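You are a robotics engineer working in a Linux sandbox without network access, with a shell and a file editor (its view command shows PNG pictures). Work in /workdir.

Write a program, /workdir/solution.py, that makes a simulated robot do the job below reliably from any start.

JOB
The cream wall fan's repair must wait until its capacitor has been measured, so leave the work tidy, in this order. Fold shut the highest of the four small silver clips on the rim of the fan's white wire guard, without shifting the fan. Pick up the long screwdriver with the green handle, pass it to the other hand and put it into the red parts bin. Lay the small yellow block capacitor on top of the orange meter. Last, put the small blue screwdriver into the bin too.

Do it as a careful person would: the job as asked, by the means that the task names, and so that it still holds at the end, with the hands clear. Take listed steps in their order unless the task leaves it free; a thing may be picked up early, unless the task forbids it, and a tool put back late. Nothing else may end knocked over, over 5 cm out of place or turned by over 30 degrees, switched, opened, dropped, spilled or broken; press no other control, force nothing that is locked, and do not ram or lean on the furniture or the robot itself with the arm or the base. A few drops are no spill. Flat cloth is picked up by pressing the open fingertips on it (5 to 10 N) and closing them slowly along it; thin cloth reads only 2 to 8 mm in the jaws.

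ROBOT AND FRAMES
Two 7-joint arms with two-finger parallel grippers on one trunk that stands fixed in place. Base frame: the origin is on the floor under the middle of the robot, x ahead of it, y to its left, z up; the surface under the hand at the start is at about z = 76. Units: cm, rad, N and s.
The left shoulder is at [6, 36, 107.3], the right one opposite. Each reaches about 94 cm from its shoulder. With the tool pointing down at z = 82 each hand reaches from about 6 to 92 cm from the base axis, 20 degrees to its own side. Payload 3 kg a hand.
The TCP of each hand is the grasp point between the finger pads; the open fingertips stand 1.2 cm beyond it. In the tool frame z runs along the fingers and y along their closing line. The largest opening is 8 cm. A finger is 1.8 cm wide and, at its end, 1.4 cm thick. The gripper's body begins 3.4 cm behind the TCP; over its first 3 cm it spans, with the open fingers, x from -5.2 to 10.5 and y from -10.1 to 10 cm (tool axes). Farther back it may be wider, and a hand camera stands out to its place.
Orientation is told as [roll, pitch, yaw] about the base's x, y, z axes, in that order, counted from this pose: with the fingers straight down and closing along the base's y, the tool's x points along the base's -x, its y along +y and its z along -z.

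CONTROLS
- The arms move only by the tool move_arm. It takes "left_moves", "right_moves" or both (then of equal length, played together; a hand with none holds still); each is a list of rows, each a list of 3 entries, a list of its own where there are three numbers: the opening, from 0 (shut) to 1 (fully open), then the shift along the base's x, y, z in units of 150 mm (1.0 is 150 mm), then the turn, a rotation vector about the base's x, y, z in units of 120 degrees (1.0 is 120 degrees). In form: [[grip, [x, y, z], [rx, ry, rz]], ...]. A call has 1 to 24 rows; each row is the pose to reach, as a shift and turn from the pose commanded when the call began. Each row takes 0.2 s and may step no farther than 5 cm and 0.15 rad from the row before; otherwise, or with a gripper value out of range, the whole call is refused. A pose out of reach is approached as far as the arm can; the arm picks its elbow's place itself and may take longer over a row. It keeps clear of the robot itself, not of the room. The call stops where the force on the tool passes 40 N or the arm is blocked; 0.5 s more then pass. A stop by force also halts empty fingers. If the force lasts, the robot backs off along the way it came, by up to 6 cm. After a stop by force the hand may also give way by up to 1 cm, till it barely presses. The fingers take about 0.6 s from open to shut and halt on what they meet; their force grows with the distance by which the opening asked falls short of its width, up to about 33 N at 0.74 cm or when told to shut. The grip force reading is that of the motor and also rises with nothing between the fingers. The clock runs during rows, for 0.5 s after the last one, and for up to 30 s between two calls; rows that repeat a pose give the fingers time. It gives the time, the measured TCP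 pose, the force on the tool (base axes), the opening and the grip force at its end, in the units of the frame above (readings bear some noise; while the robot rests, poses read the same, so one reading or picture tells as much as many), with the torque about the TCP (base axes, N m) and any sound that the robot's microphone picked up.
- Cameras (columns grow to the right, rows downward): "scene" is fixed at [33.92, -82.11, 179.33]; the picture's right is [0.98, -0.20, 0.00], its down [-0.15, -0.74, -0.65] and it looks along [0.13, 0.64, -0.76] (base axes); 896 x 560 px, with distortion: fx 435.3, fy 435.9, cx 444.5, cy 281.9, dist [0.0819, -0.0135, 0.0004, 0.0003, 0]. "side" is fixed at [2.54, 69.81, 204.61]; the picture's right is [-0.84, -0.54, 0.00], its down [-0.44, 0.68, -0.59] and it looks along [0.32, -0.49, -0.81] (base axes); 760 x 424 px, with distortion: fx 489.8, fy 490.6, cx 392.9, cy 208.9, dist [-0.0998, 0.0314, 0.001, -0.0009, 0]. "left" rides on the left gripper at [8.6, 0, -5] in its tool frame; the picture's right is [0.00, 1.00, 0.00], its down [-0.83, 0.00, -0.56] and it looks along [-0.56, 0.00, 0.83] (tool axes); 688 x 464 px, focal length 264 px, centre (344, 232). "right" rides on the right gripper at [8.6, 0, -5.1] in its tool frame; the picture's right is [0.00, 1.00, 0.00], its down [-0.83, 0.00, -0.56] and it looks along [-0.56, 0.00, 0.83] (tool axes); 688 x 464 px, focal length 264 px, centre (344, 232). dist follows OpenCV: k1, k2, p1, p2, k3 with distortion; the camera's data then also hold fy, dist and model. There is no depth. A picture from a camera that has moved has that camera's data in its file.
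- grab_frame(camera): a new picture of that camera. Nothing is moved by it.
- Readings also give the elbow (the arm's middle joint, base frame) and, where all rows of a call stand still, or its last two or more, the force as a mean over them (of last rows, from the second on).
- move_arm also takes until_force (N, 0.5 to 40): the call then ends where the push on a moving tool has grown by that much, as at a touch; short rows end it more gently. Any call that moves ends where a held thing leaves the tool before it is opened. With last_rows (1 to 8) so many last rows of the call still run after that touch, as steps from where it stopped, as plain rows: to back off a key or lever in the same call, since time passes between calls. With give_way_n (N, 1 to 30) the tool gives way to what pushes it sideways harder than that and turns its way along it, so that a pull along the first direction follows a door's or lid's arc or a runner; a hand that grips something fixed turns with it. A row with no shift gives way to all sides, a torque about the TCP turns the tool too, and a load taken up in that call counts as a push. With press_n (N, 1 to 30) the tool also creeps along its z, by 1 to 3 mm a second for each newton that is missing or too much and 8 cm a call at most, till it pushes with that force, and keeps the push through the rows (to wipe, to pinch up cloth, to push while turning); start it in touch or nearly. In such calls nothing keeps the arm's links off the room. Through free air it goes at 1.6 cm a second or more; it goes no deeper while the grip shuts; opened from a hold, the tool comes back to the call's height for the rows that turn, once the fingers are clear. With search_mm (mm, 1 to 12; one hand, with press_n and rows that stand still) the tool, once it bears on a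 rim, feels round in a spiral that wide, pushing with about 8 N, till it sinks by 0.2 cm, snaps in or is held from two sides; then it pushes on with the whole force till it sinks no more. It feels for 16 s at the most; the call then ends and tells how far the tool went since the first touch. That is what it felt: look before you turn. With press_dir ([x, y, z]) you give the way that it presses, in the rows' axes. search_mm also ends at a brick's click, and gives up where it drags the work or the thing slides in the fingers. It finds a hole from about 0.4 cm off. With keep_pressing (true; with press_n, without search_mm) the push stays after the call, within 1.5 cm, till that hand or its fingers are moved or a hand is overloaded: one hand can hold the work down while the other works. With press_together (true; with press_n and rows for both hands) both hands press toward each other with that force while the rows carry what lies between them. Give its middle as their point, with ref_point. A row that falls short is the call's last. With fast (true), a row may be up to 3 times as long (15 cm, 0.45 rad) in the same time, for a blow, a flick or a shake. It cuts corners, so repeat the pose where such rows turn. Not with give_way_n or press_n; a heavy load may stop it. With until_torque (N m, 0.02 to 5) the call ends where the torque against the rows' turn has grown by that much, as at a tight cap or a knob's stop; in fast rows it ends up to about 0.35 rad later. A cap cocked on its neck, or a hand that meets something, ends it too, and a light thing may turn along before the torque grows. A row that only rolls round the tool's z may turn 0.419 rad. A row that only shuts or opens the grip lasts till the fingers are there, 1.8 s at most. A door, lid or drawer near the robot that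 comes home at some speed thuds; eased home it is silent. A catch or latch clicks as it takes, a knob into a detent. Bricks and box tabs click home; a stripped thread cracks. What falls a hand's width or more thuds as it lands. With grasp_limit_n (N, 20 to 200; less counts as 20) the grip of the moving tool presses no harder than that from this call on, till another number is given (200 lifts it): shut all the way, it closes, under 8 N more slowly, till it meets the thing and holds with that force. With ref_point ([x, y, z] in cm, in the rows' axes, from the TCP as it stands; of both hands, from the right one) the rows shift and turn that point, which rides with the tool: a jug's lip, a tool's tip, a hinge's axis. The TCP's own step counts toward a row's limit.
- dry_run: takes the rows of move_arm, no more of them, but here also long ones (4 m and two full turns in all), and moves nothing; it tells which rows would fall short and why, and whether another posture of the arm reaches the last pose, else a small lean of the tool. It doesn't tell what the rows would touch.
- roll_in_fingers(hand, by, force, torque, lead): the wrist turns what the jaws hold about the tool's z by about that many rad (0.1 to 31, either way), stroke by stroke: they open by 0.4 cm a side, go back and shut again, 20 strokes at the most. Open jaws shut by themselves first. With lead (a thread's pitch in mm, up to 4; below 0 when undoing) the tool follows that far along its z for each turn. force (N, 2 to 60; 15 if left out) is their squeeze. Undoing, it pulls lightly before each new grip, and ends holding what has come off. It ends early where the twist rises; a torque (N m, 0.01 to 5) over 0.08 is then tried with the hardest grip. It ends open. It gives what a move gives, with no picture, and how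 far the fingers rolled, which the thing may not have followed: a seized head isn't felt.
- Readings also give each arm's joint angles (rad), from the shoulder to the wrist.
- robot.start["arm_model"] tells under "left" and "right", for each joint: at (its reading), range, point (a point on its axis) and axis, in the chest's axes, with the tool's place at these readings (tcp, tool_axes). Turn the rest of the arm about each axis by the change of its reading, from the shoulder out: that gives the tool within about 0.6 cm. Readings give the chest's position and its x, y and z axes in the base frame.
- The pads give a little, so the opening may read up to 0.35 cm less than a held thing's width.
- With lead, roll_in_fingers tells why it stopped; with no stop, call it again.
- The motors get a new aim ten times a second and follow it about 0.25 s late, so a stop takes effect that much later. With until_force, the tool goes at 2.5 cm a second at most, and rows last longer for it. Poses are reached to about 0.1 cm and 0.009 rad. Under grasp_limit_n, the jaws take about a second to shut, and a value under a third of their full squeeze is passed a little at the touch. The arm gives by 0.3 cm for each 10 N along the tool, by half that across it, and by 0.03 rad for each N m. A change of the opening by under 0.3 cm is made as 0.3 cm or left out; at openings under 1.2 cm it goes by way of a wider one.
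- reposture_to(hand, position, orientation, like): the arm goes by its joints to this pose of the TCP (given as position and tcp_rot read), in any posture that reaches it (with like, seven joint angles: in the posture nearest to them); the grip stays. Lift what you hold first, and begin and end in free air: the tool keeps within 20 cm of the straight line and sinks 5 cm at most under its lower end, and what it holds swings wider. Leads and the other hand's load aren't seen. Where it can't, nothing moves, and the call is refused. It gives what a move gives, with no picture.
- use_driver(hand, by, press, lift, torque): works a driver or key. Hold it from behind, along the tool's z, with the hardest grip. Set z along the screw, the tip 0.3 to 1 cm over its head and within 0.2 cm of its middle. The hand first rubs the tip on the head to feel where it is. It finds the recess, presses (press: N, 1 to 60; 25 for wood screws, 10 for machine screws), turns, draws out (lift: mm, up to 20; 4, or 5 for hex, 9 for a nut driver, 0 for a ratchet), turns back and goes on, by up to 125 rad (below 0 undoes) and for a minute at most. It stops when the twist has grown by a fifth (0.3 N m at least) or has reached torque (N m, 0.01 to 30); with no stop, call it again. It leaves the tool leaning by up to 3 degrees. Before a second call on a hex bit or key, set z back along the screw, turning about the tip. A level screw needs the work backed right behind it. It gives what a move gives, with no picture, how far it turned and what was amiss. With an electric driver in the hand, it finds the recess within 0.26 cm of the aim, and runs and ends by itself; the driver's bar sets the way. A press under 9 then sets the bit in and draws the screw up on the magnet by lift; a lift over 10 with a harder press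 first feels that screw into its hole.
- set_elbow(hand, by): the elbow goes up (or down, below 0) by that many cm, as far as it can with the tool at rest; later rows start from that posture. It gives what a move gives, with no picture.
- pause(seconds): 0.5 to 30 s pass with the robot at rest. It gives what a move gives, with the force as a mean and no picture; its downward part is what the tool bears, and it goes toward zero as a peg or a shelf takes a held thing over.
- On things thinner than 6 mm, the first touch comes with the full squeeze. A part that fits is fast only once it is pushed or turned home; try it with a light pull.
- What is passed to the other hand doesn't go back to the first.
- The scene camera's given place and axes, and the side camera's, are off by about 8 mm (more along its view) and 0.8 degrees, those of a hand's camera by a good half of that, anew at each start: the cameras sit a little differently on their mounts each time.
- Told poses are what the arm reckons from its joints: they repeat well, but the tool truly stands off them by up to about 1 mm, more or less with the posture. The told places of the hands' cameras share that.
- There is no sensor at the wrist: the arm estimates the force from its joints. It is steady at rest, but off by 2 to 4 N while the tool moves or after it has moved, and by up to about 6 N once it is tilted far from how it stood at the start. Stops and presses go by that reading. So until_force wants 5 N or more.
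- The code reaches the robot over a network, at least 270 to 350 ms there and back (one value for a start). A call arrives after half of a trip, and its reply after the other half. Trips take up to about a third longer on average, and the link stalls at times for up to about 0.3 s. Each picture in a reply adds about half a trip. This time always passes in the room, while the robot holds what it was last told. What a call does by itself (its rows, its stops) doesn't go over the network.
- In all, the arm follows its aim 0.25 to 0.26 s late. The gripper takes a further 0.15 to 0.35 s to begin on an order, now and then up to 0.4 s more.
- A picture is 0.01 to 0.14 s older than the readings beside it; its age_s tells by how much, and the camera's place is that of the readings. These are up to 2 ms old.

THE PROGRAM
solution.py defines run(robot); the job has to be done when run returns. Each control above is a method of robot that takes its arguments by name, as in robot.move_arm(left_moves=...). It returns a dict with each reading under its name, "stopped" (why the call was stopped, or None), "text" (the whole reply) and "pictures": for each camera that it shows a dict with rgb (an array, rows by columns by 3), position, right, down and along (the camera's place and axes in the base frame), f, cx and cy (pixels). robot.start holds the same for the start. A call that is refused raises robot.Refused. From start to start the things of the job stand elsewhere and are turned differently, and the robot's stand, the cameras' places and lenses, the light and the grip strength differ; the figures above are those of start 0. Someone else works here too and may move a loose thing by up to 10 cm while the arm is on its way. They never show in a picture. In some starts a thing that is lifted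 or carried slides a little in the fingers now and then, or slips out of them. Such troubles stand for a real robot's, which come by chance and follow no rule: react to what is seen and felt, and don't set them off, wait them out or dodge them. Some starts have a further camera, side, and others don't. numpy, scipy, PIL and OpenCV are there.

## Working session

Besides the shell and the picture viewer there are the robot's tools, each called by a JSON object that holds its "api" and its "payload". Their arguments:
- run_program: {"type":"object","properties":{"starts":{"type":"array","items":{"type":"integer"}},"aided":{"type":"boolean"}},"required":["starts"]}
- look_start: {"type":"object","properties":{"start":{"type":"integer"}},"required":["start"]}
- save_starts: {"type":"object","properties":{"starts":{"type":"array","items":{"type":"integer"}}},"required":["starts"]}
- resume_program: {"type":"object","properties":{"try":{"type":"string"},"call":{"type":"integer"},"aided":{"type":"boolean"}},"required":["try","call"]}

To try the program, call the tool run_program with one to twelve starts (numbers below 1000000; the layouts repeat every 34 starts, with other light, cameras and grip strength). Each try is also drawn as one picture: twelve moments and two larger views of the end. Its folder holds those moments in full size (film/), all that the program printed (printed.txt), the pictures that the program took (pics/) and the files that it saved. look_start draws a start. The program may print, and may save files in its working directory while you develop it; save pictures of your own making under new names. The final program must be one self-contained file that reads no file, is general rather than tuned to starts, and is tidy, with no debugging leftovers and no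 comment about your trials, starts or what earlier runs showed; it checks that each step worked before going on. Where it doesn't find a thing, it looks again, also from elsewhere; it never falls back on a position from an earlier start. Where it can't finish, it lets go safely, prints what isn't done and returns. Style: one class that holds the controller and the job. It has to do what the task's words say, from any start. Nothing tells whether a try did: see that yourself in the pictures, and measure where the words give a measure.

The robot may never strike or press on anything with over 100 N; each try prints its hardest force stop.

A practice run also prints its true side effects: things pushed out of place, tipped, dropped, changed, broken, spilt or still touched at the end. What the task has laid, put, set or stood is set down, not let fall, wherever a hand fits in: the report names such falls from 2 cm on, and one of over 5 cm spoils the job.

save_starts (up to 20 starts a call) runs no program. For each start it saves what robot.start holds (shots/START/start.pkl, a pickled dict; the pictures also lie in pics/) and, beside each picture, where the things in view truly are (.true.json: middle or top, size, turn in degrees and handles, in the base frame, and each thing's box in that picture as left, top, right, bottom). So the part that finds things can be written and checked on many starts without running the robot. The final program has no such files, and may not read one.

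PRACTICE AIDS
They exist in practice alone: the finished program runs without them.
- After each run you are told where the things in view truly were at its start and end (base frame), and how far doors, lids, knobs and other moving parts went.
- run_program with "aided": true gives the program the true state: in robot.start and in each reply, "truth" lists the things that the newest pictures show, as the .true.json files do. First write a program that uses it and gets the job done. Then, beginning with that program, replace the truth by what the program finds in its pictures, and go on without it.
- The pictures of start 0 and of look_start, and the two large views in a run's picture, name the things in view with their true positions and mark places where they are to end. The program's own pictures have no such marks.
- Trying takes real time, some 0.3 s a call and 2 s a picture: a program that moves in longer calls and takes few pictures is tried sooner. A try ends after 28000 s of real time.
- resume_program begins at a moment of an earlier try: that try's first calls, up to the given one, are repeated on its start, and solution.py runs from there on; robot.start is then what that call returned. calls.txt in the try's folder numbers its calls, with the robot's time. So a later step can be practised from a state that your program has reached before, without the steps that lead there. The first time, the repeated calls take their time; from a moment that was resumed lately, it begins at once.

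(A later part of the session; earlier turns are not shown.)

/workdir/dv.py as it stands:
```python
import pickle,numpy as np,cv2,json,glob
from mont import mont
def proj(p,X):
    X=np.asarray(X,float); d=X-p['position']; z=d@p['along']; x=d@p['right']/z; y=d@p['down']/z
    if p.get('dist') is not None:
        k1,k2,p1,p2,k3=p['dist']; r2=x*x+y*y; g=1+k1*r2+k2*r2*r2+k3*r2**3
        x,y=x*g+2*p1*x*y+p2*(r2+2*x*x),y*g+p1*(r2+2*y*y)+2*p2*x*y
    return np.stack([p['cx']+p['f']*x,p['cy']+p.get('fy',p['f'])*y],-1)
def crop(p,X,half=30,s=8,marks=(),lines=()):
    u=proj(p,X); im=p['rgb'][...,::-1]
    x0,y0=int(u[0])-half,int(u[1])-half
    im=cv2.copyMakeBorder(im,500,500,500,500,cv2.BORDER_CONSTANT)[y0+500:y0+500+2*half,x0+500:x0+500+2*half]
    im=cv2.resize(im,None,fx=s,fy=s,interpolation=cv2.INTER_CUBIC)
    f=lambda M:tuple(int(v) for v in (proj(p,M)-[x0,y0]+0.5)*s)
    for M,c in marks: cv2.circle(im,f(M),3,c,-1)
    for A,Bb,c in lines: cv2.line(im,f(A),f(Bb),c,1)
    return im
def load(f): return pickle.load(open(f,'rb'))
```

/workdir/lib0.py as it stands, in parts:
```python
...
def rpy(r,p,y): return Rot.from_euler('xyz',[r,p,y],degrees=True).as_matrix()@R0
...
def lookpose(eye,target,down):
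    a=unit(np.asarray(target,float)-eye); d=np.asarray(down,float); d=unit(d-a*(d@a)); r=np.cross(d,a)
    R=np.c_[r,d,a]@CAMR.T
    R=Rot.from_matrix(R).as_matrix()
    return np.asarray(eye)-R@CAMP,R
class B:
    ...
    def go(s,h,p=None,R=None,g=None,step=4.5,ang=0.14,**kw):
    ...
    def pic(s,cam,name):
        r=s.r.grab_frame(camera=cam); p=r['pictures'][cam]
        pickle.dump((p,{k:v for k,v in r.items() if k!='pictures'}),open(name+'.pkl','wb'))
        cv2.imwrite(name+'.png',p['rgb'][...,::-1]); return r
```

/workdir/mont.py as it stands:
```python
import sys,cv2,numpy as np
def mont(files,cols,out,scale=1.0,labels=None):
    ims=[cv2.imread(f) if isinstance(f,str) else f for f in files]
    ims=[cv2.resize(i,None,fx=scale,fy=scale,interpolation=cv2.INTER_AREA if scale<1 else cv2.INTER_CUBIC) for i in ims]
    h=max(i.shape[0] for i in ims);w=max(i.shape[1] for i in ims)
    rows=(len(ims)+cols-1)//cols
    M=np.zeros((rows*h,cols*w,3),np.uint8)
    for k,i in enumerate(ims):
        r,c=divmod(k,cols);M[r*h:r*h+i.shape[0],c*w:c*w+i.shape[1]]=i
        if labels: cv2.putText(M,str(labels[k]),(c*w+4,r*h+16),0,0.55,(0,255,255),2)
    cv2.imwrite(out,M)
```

View /workdir/v/a.png

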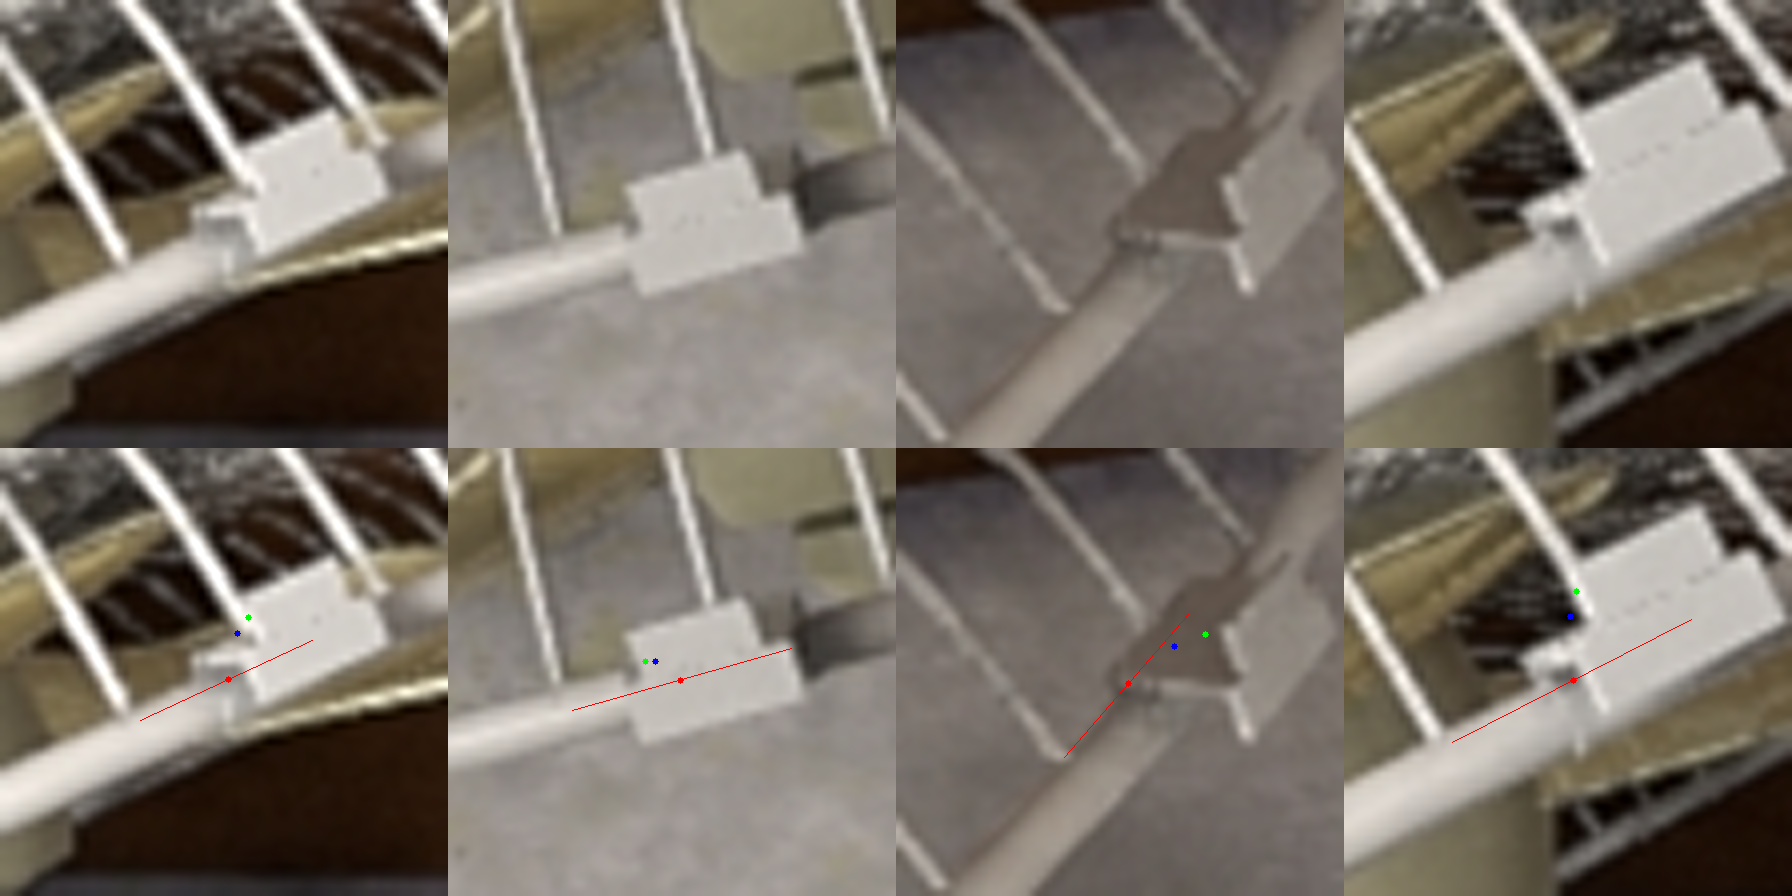

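View /workdir/v/b.png

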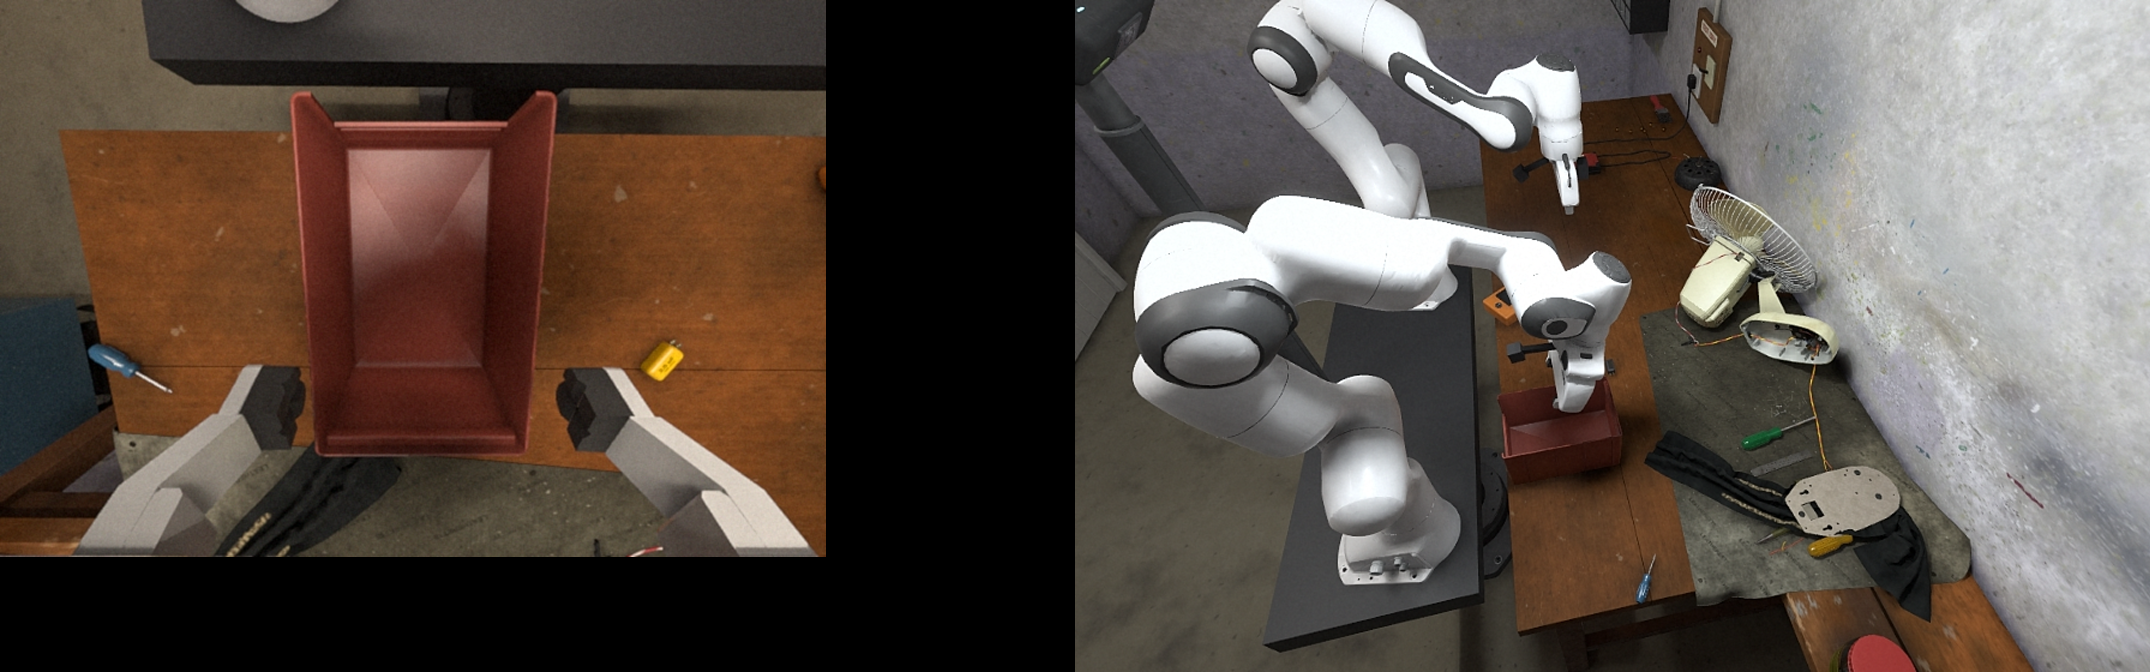

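```bash
cd /workdir; python3 -c "
from dv import *
ims=[];lab=[]
for s,c,h in [(0,'scene','right'),(3,'scene','left'),(7,'scene','right'),(2,'scene','right'),(4,'scene','left'),(8,'scene','right'),(18,'scene','right'),(12,'scene','left'),(28,'scene','left'),(15,'scene','right')]:
    d=load(f'shots/{s}/start.pkl');p=d['pictures'][c];X=np.array(d[h+'_position'])
    L=[(X+[-10.5,0,3.4],X+[5.2,0,3.4],(0,0,255)),(X+[-10.5,0,6.4],X+[5.2,0,6.4],(0,0,255)),(X+[0,-10,3.4],X+[0,10,3.4],(0,255,0))]
    ims.append(crop(p,X+[0,0,7],95,2,[(X,(255,0,0))],L));lab.append(s)
mont(ims,5,'v/a.png',1,lab)
for s in range(34):
    d=load(f'shots/{s}/start.pkl')
    o=[]
    for h in('left','right'):
        p=d['pictures'][h]; o+=[p['f'],p['rgb'].shape[:2],np.round(p['position']-d[h+'_position'],2),np.round(p['along'],3)]
    print(s,*o)
"
```

```text
0 264.3 (464, 688) [-8.59  0.    5.13] [ 0.561  0.001 -0.828] 264.3 (464, 688) [-8.67  0.02  5.1 ] [ 0.562  0.    -0.827]
1 264.3 (464, 688) [-8.61 -0.01  5.09] [ 0.561  0.001 -0.828] 264.3 (464, 688) [-8.57  0.    5.06] [ 0.561  0.001 -0.828]
2 264.3 (464, 688) [-8.62  0.01  5.11] [ 0.563 -0.001 -0.826] 264.3 (464, 688) [-8.69  0.01  5.09] [ 0.562 -0.001 -0.827]
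3 264.3 (464, 688) [-8.6   0.01  5.09] [ 0.561  0.    -0.828] 264.3 (464, 688) [-8.58  0.04  5.09] [ 0.56  -0.    -0.828]
4 264.3 (464, 688) [-8.61  0.01  5.12] [ 0.563  0.    -0.826] 264.3 (464, 688) [-8.53 -0.02  5.05] [ 0.563  0.    -0.826]
5 264.3 (464, 688) [-8.63  0.05  5.1 ] [ 0.562 -0.001 -0.827] 264.3 (464, 688) [-8.62  0.07  5.07] [ 0.562 -0.    -0.828]
6 264.3 (464, 688) [-8.62  0.02  5.1 ] [ 0.562  0.001 -0.827] 264.3 (464, 688) [-8.66 -0.01  5.08] [ 0.561  0.001 -0.828]
7 264.3 (464, 688) [-8.63 -0.01  5.12] [ 0.562 -0.    -0.827] 264.3 (464, 688) [-8.57  0.    5.11] [ 0.562 -0.001 -0.827]
8 264.3 (464, 688) [-8.65 -0.01  5.11] [ 0.563  0.001 -0.826] 264.3 (464, 688) [-8.59  0.    5.1 ] [ 0.563 -0.    -0.826]
9 264.3 (464, 688) [-8.61  0.01  5.09] [ 0.563  0.    -0.826] 264.3 (464, 688) [-8.65  0.03  5.06] [ 0.563  0.    -0.827]
10 264.3 (464, 688) [-8.61  0.03  5.1 ] [ 0.561  0.002 -0.828] 264.3 (464, 688) [-8.62  0.07  5.07] [ 0.563  0.002 -0.827]
11 264.3 (464, 688) [-8.61  0.01  5.12] [ 0.563 -0.002 -0.826] 264.3 (464, 688) [-8.59  0.01  5.09] [ 0.563 -0.002 -0.826]
12 264.3 (464, 688) [-8.64 -0.03  5.13] [ 0.562 -0.001 -0.827] 264.3 (464, 688) [-8.62 -0.03  5.09] [ 0.561 -0.001 -0.828]
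13 264.3 (464, 688) [-8.36 -0.01  4.77] [ 0.562 -0.003 -0.827] 264.3 (464, 688) [-8.58 -0.06  5.08] [ 0.563 -0.002 -0.827]
14 264.3 (464, 688) [-8.71 -0.02  5.04] [ 0.56   0.    -0.828] 264.3 (464, 688) [-8.56  0.    5.08] [ 0.56  -0.001 -0.828]
15 264.3 (464, 688) [-8.61  0.02  5.11] [ 0.564  0.    -0.826] 264.3 (464, 688) [-8.65  0.04  5.09] [ 0.564  0.    -0.826]
16 264.3 (464, 688) [-8.64 -0.01  5.09] [ 0.564  0.    -0.826] 264.3 (464, 688) [-8.6  -0.03  5.07] [ 0.563 -0.    -0.826]
17 264.3 (464, 688) [-8.61  0.    5.12] [ 0.562 -0.001 -0.827] 264.3 (464, 688) [-8.66 -0.01  5.1 ] [ 0.561 -0.001 -0.828]
18 264.3 (464, 688) [-8.63  0.02  5.09] [ 0.563  0.    -0.826] 264.3 (464, 688) [-8.62  0.05  5.09] [ 0.562  0.    -0.827]
19 264.3 (464, 688) [-8.61 -0.02  5.14] [ 0.56   0.002 -0.828] 264.3 (464, 688) [-8.63 -0.03  5.1 ] [ 0.562  0.001 -0.827]
20 264.3 (464, 688) [-8.61  0.02  5.1 ] [ 0.563  0.    -0.826] 264.3 (464, 688) [-8.62  0.03  5.08] [ 0.564 -0.    -0.826]
21 264.3 (464, 688) [-8.62 -0.04  5.11] [ 0.562 -0.001 -0.827] 264.3 (464, 688) [-8.54 -0.02  5.12] [ 0.561 -0.001 -0.828]
22 264.3 (464, 688) [-8.61 -0.01  5.14] [ 0.562 -0.001 -0.827] 264.3 (464, 688) [-8.61 -0.07  5.14] [ 0.561 -0.001 -0.828]
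23 264.3 (464, 688) [-8.59  0.01  5.13] [ 0.562 -0.001 -0.827] 264.3 (464, 688) [-8.59  0.03  5.08] [ 0.563 -0.    -0.827]
24 264.3 (464, 688) [-8.62  0.01  5.12] [ 0.561  0.002 -0.828] 264.3 (464, 688) [-8.66  0.01  5.07] [ 0.562  0.002 -0.827]
25 264.3 (464, 688) [-8.62 -0.01  5.13] [ 0.562 -0.001 -0.827] 264.3 (464, 688) [-8.56  0.02  5.08] [ 0.563 -0.002 -0.827]
26 264.3 (464, 688) [-8.53  0.01  5.  ] [ 0.561 -0.001 -0.828] 264.3 (464, 688) [-8.64 -0.02  5.05] [ 0.562 -0.002 -0.827]
27 264.3 (464, 688) [-8.62  0.04  5.13] [ 0.562 -0.001 -0.827] 264.3 (464, 688) [-8.66  0.03  5.11] [ 0.562 -0.001 -0.827]
28 264.3 (464, 688) [-8.62 -0.02  5.14] [ 0.564 -0.    -0.826] 264.3 (464, 688) [-8.57  0.04  5.13] [ 0.563 -0.001 -0.826]
29 264.3 (464, 688) [-8.64 -0.03  5.1 ] [ 0.56   0.    -0.828] 264.3 (464, 688) [-8.65  0.04  5.09] [ 0.562 -0.002 -0.827]
30 264.3 (464, 688) [-8.63  0.03  5.1 ] [ 0.563  0.    -0.827] 264.3 (464, 688) [-8.62  0.05  5.06] [ 0.562  0.001 -0.827]
31 264.3 (464, 688) [-8.59  0.    5.1 ] [ 0.563 -0.001 -0.827] 264.3 (464, 688) [-8.59  0.01  5.1 ] [ 0.563 -0.002 -0.826]
32 264.3 (464, 688) [-8.63  0.    5.09] [ 0.562 -0.002 -0.827] 264.3 (464, 688) [-8.61 -0.04  5.05] [ 0.563 -0.002 -0.827]
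33 264.3 (464, 688) [-8.62 -0.01  5.12] [ 0.563  0.001 -0.827] 264.3 (464, 688) [-8.57  0.08  5.09] [ 0.562  0.001 -0.827]
```

View /workdir/v/a.png

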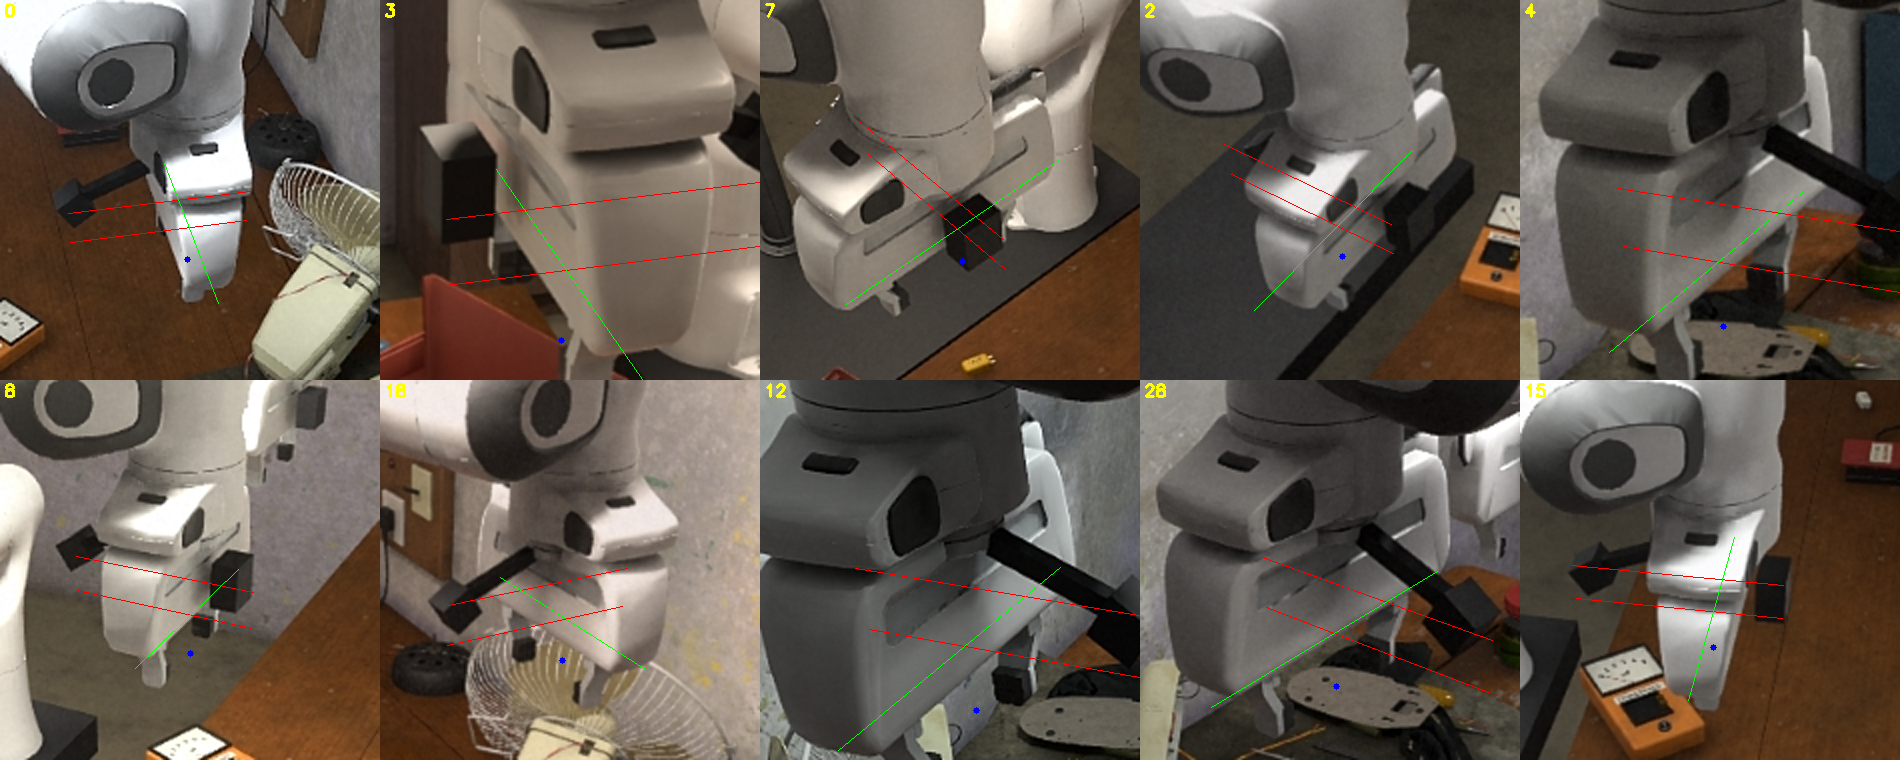

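```bash
cd /workdir; cat lib0.py > solution.py; cat >> solution.py <<'E'
def run(robot):
    b=B(robot)
    b.go('right',[50,-15,103],rpy(0,0,0))
    p,R=lookpose(np.array([50,22,110]),[50,-15,109],[0,0,1]); 
    p,R=lookpose(np.array([50,20,108]),[50,-15,108],[0,0,1]); b.go('left',p,R); b.pic('left','h0')
    b.go('right',[50,-8,103],rpy(0,0,90)); b.pic('left','h1')
    b.go('right',[50,-8,103],rpy(0,0,-90),g=0); b.pic('left','h2'); b.pic('right','shut')
    b.go('left',[45,30,115],rpy(0,0,0))
    p,R=lookpose(np.array([30.5,23.3,102]),[30.5,23.3,80],[1,0,0]); b.go('left',p,R); b.pic('left','meter')
    p,R=lookpose(np.array([40,2.3,92]),[45.2,2.3,77],[1,0,0]); b.go('left',p,R); b.pic('left','cap')
    b.go('left',[45,30,115],rpy(0,0,0))
    p,R=lookpose(np.array([35,-50,100]),[35.5,-23.6,82],[0,0,1]); b.go('right',p+[0,0,5],rpy(0,0,0),g=1); b.go('right',p,R); b.pic('right','bin1')
    p,R=lookpose(np.array([42,-53.8,92]),[47.1,-53.8,77],[1,0,0]); b.go('right',p+[0,0,15],R); b.go('right',p,R); b.pic('right','blue')
    b.go('right',p+[0,0,20],R)
    p,R=lookpose(np.array([72,-31,95]),[80,-31,77],[1,0,0]); b.go('right',p+[0,0,10],R); b.go('right',p,R); b.pic('right','green')
E
```

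```text
(no output)
```

{"api": "run_program", "payload": {"starts": [0], "aided": true}}

```text
start 0: the program ran to its end; ended at 40 s after 24 calls; force stops 0; side effects: none; picture: runs/004_start0/film.png
truly, at the start (base frame, cm): upper loop-side guard clip middle [78.3, 22.6, 106.0], turned to 80.0 degrees (shut 0.0, open 80.0); green screwdriver middle [83.2, -30.3, 77.4], turned 11.0 degrees; odds bin middle [35.5, -23.6, 82.2], turned -90.0 degrees; old capacitor middle [45.2, 2.3, 76.9], turned 146.0 degrees; capacitor meter middle [30.5, 23.3, 78.3], turned -54.0 degrees; small blue screwdriver middle [47.1, -53.8, 76.8], turned 56.0 degrees
truly, at the end (base frame, cm): green screwdriver middle [83.2, -30.3, 77.4], turned 11.0 degrees; odds bin middle [35.5, -23.6, 82.2], turned -90.0 degrees; old capacitor middle [45.2, 2.3, 76.9], turned 146.0 degrees; capacitor meter middle [30.5, 23.3, 78.3], turned -54.0 degrees; small blue screwdriver middle [47.1, -53.8, 76.8], turned 56.0 degrees; new black capacitor middle [50.0, -5.4, 76.9], turned -90.0 degrees; taped splice middle [71.4, -0.7, 76.5], turned -90.0 degrees; meter test key middle [24.7, 19.0, 79.8], slid to -0.0 (shut 0.0, open 0.2); red motor lead middle [75.5, 10.3, 83.2]; yellow swing lead middle [79.7, -2.7, 77.3]
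truly, parts that move: upper loop-side guard clip turns from 0 (shut) to 80 (open) degrees: 80 at the start, 80 to 80 on the way, 80 at the end; fan head turns from 0 (shut) to 35 (open) degrees: 0.1 at the start, 0.1 to 0.1 on the way, 0.1 at the end; meter test key slides from 0 (shut) to 2 (open) mm: -0 at the start, -0 to -0 on the way, -0 at the end; meter needle turns from 0 (shut) to 90 (open) degrees: 0 at the start, 0 to 0 on the way, 0 at the end
go right [ 50 -15 103] err [0.01 0.04 0.09] 0.002 F [2.1, 1.7, 1.7] w 8.0 None t 2.0
go left [ 50.   11.  112.3] err [0.06 0.03 0.03] 0.004 F [-1.0, -1.1, -2.3] w 8.0 None t 5.5
go right [ 50  -8 103] err [ 0.05  0.01 -0.01] 0.006 F [1.5, 0.2, 0.4] w 8.0 None t 9.4
go right [ 50  -8 103] err [ 0.   -0.03  0.07] 0.003 F [1.0, -0.1, 0.3] w 0.0 None t 17.8
go left [ 45  30 115] err [-0.06  0.02  0.  ] 0.003 F [-1.8, -1.8, 0.2] w 8.0 None t 22.4
go left [34.8 23.3 93. ] err [-0.02 -0.02 -0.02] 0.004 F [0.5, -1.7, -1.7] w 8.0 None t 24.4
go left [47.   2.3 84.9] err [-2.93  4.99  1.92] 0.084 F [-0.3, 1.0, 0.1] w 8.0 None t 26.9
go left [ 45  30 115] err [0.   0.09 0.03] 0.007 F [1.3, -1.5, 0.1] w 8.0 None t 30.1
go right [ 35.2 -40.1 103.5] err [11.42 25.   -0.32] 1.234 F [1.8, 1.3, 0.7] w 7.96 None t 31.8
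go right [ 35.2 -40.1  98.5] err [11.29 25.07  4.68] 2.784 F [1.6, 0.8, 0.7] w 7.96 None t 32.8
go right [ 49.  -53.8  99.9] err [-2.58 38.65  3.3 ] 1.251 F [0.9, 0.6, 0.4] w 7.96 None t 34.4
go right [ 49.  -53.8  84.9] err [-2.6  38.55 18.27] 1.251 F [1.3, 0.0, 0.8] w 7.96 None t 35.5
go right [ 49.  -53.8 104.9] err [-2.64 38.46 -1.72] 1.251 F [1.9, 0.3, 0.7] w 7.96 None t 37.0
go right [ 79.6 -31.   98.5] err [-33.25  15.66   4.62] 1.236 F [1.9, 0.3, 0.6] w 7.96 None t 38.1
go right [ 79.6 -31.   88.5] err [-33.22  15.7   14.62] 1.237 F [1.9, 0.9, 2.0] w 7.96 None t 39.2
```

```bash
cd /workdir; python3 -c "
from dv import *
d='runs/004_start0/'
mont([d+n+'.png' for n in ['h0','h1','h2','shut','meter','cap']],3,'v/a.png',0.95)
"; ls runs/004_start0/film; cat runs/004_start0/calls.txt | tr '\n' ';'
```

```text
00_0s.png
01_5s.png
02_5s.png
03_18s.png
04_18s.png
05_24s.png
06_24s.png
07_30s.png
08_30s.png
09_35s.png
10_35s.png
11_40s.png
1 2.0 s move_arm;2 5.5 s move_arm;3 5.8 s grab_frame;4 9.4 s move_arm;5 9.7 s grab_frame;6 17.8 s move_arm;7 18.1 s grab_frame;8 18.7 s grab_frame;9 22.4 s move_arm;10 24.4 s move_arm;11 24.8 s grab_frame;12 26.9 s move_arm;13 27.2 s grab_frame;14 30.1 s move_arm;15 31.8 s move_arm;16 32.8 s move_arm;17 33.1 s grab_frame;18 34.4 s move_arm;19 35.5 s move_arm;20 35.8 s grab_frame;21 37.0 s move_arm;22 38.1 s move_arm;23 39.2 s move_arm;24 39.5 s grab_frame;
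```

View /workdir/v/a.png

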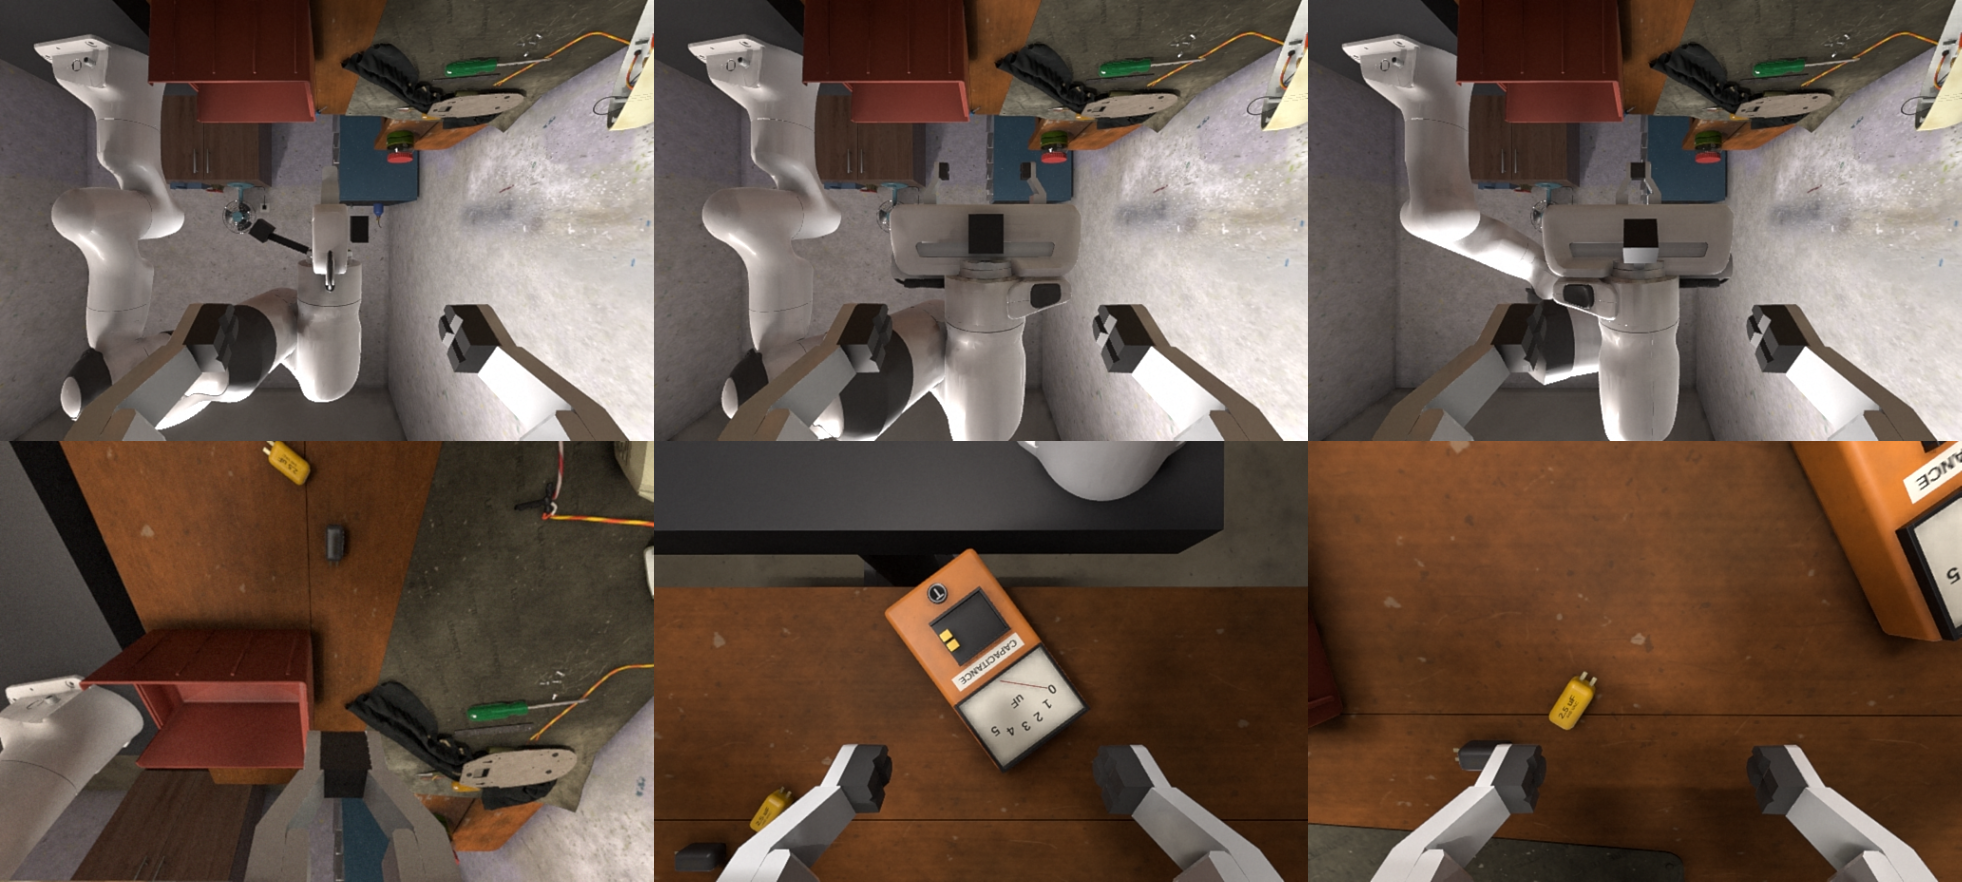

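View /workdir/runs/004_start0/film.png

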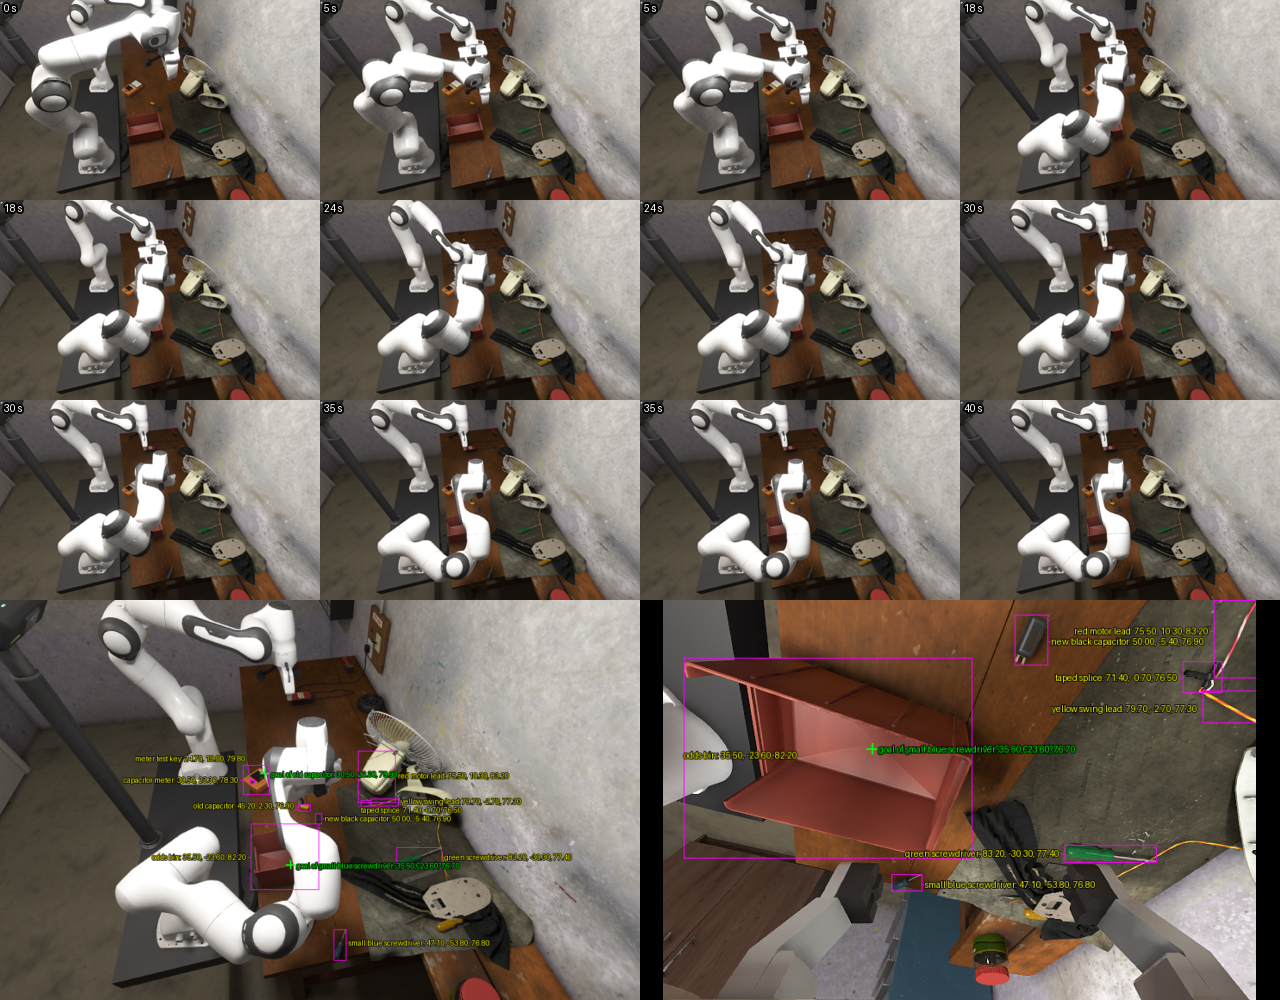

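```bash
cd /workdir; python3 -c "
from dv import *
d='runs/004_start0/'
ims=[]
for n,y in(('h0',-15),('h1',-8),('h2',-8)):
    p,r=load(d+n+'.pkl')
    T=np.array([50,y,103.])
    L=[(T+[x,0,-2],T+[x,0,22],(0,255,0) if x%5==0 else (90,140,90)) for x in (-15,-10,-5,0,5,10)]+[(T+[-15,0,z],T+[10,0,z],(0,255,0)) for z in (0,5,10,15,20)]
    ims.append(crop(p,T+[-1,0,9],108,4,[],L)[::-1])
mont(ims[:2],2,'v/a.png')
p,r=load(d+'meter.pkl')
mont([crop(p,[30.5,23.3,80],130,3),crop(load(d+'cap.pkl')[0],[45.2,2.3,77],48,8)],2,'v/b.png')
"
```

```text
(no output)
```

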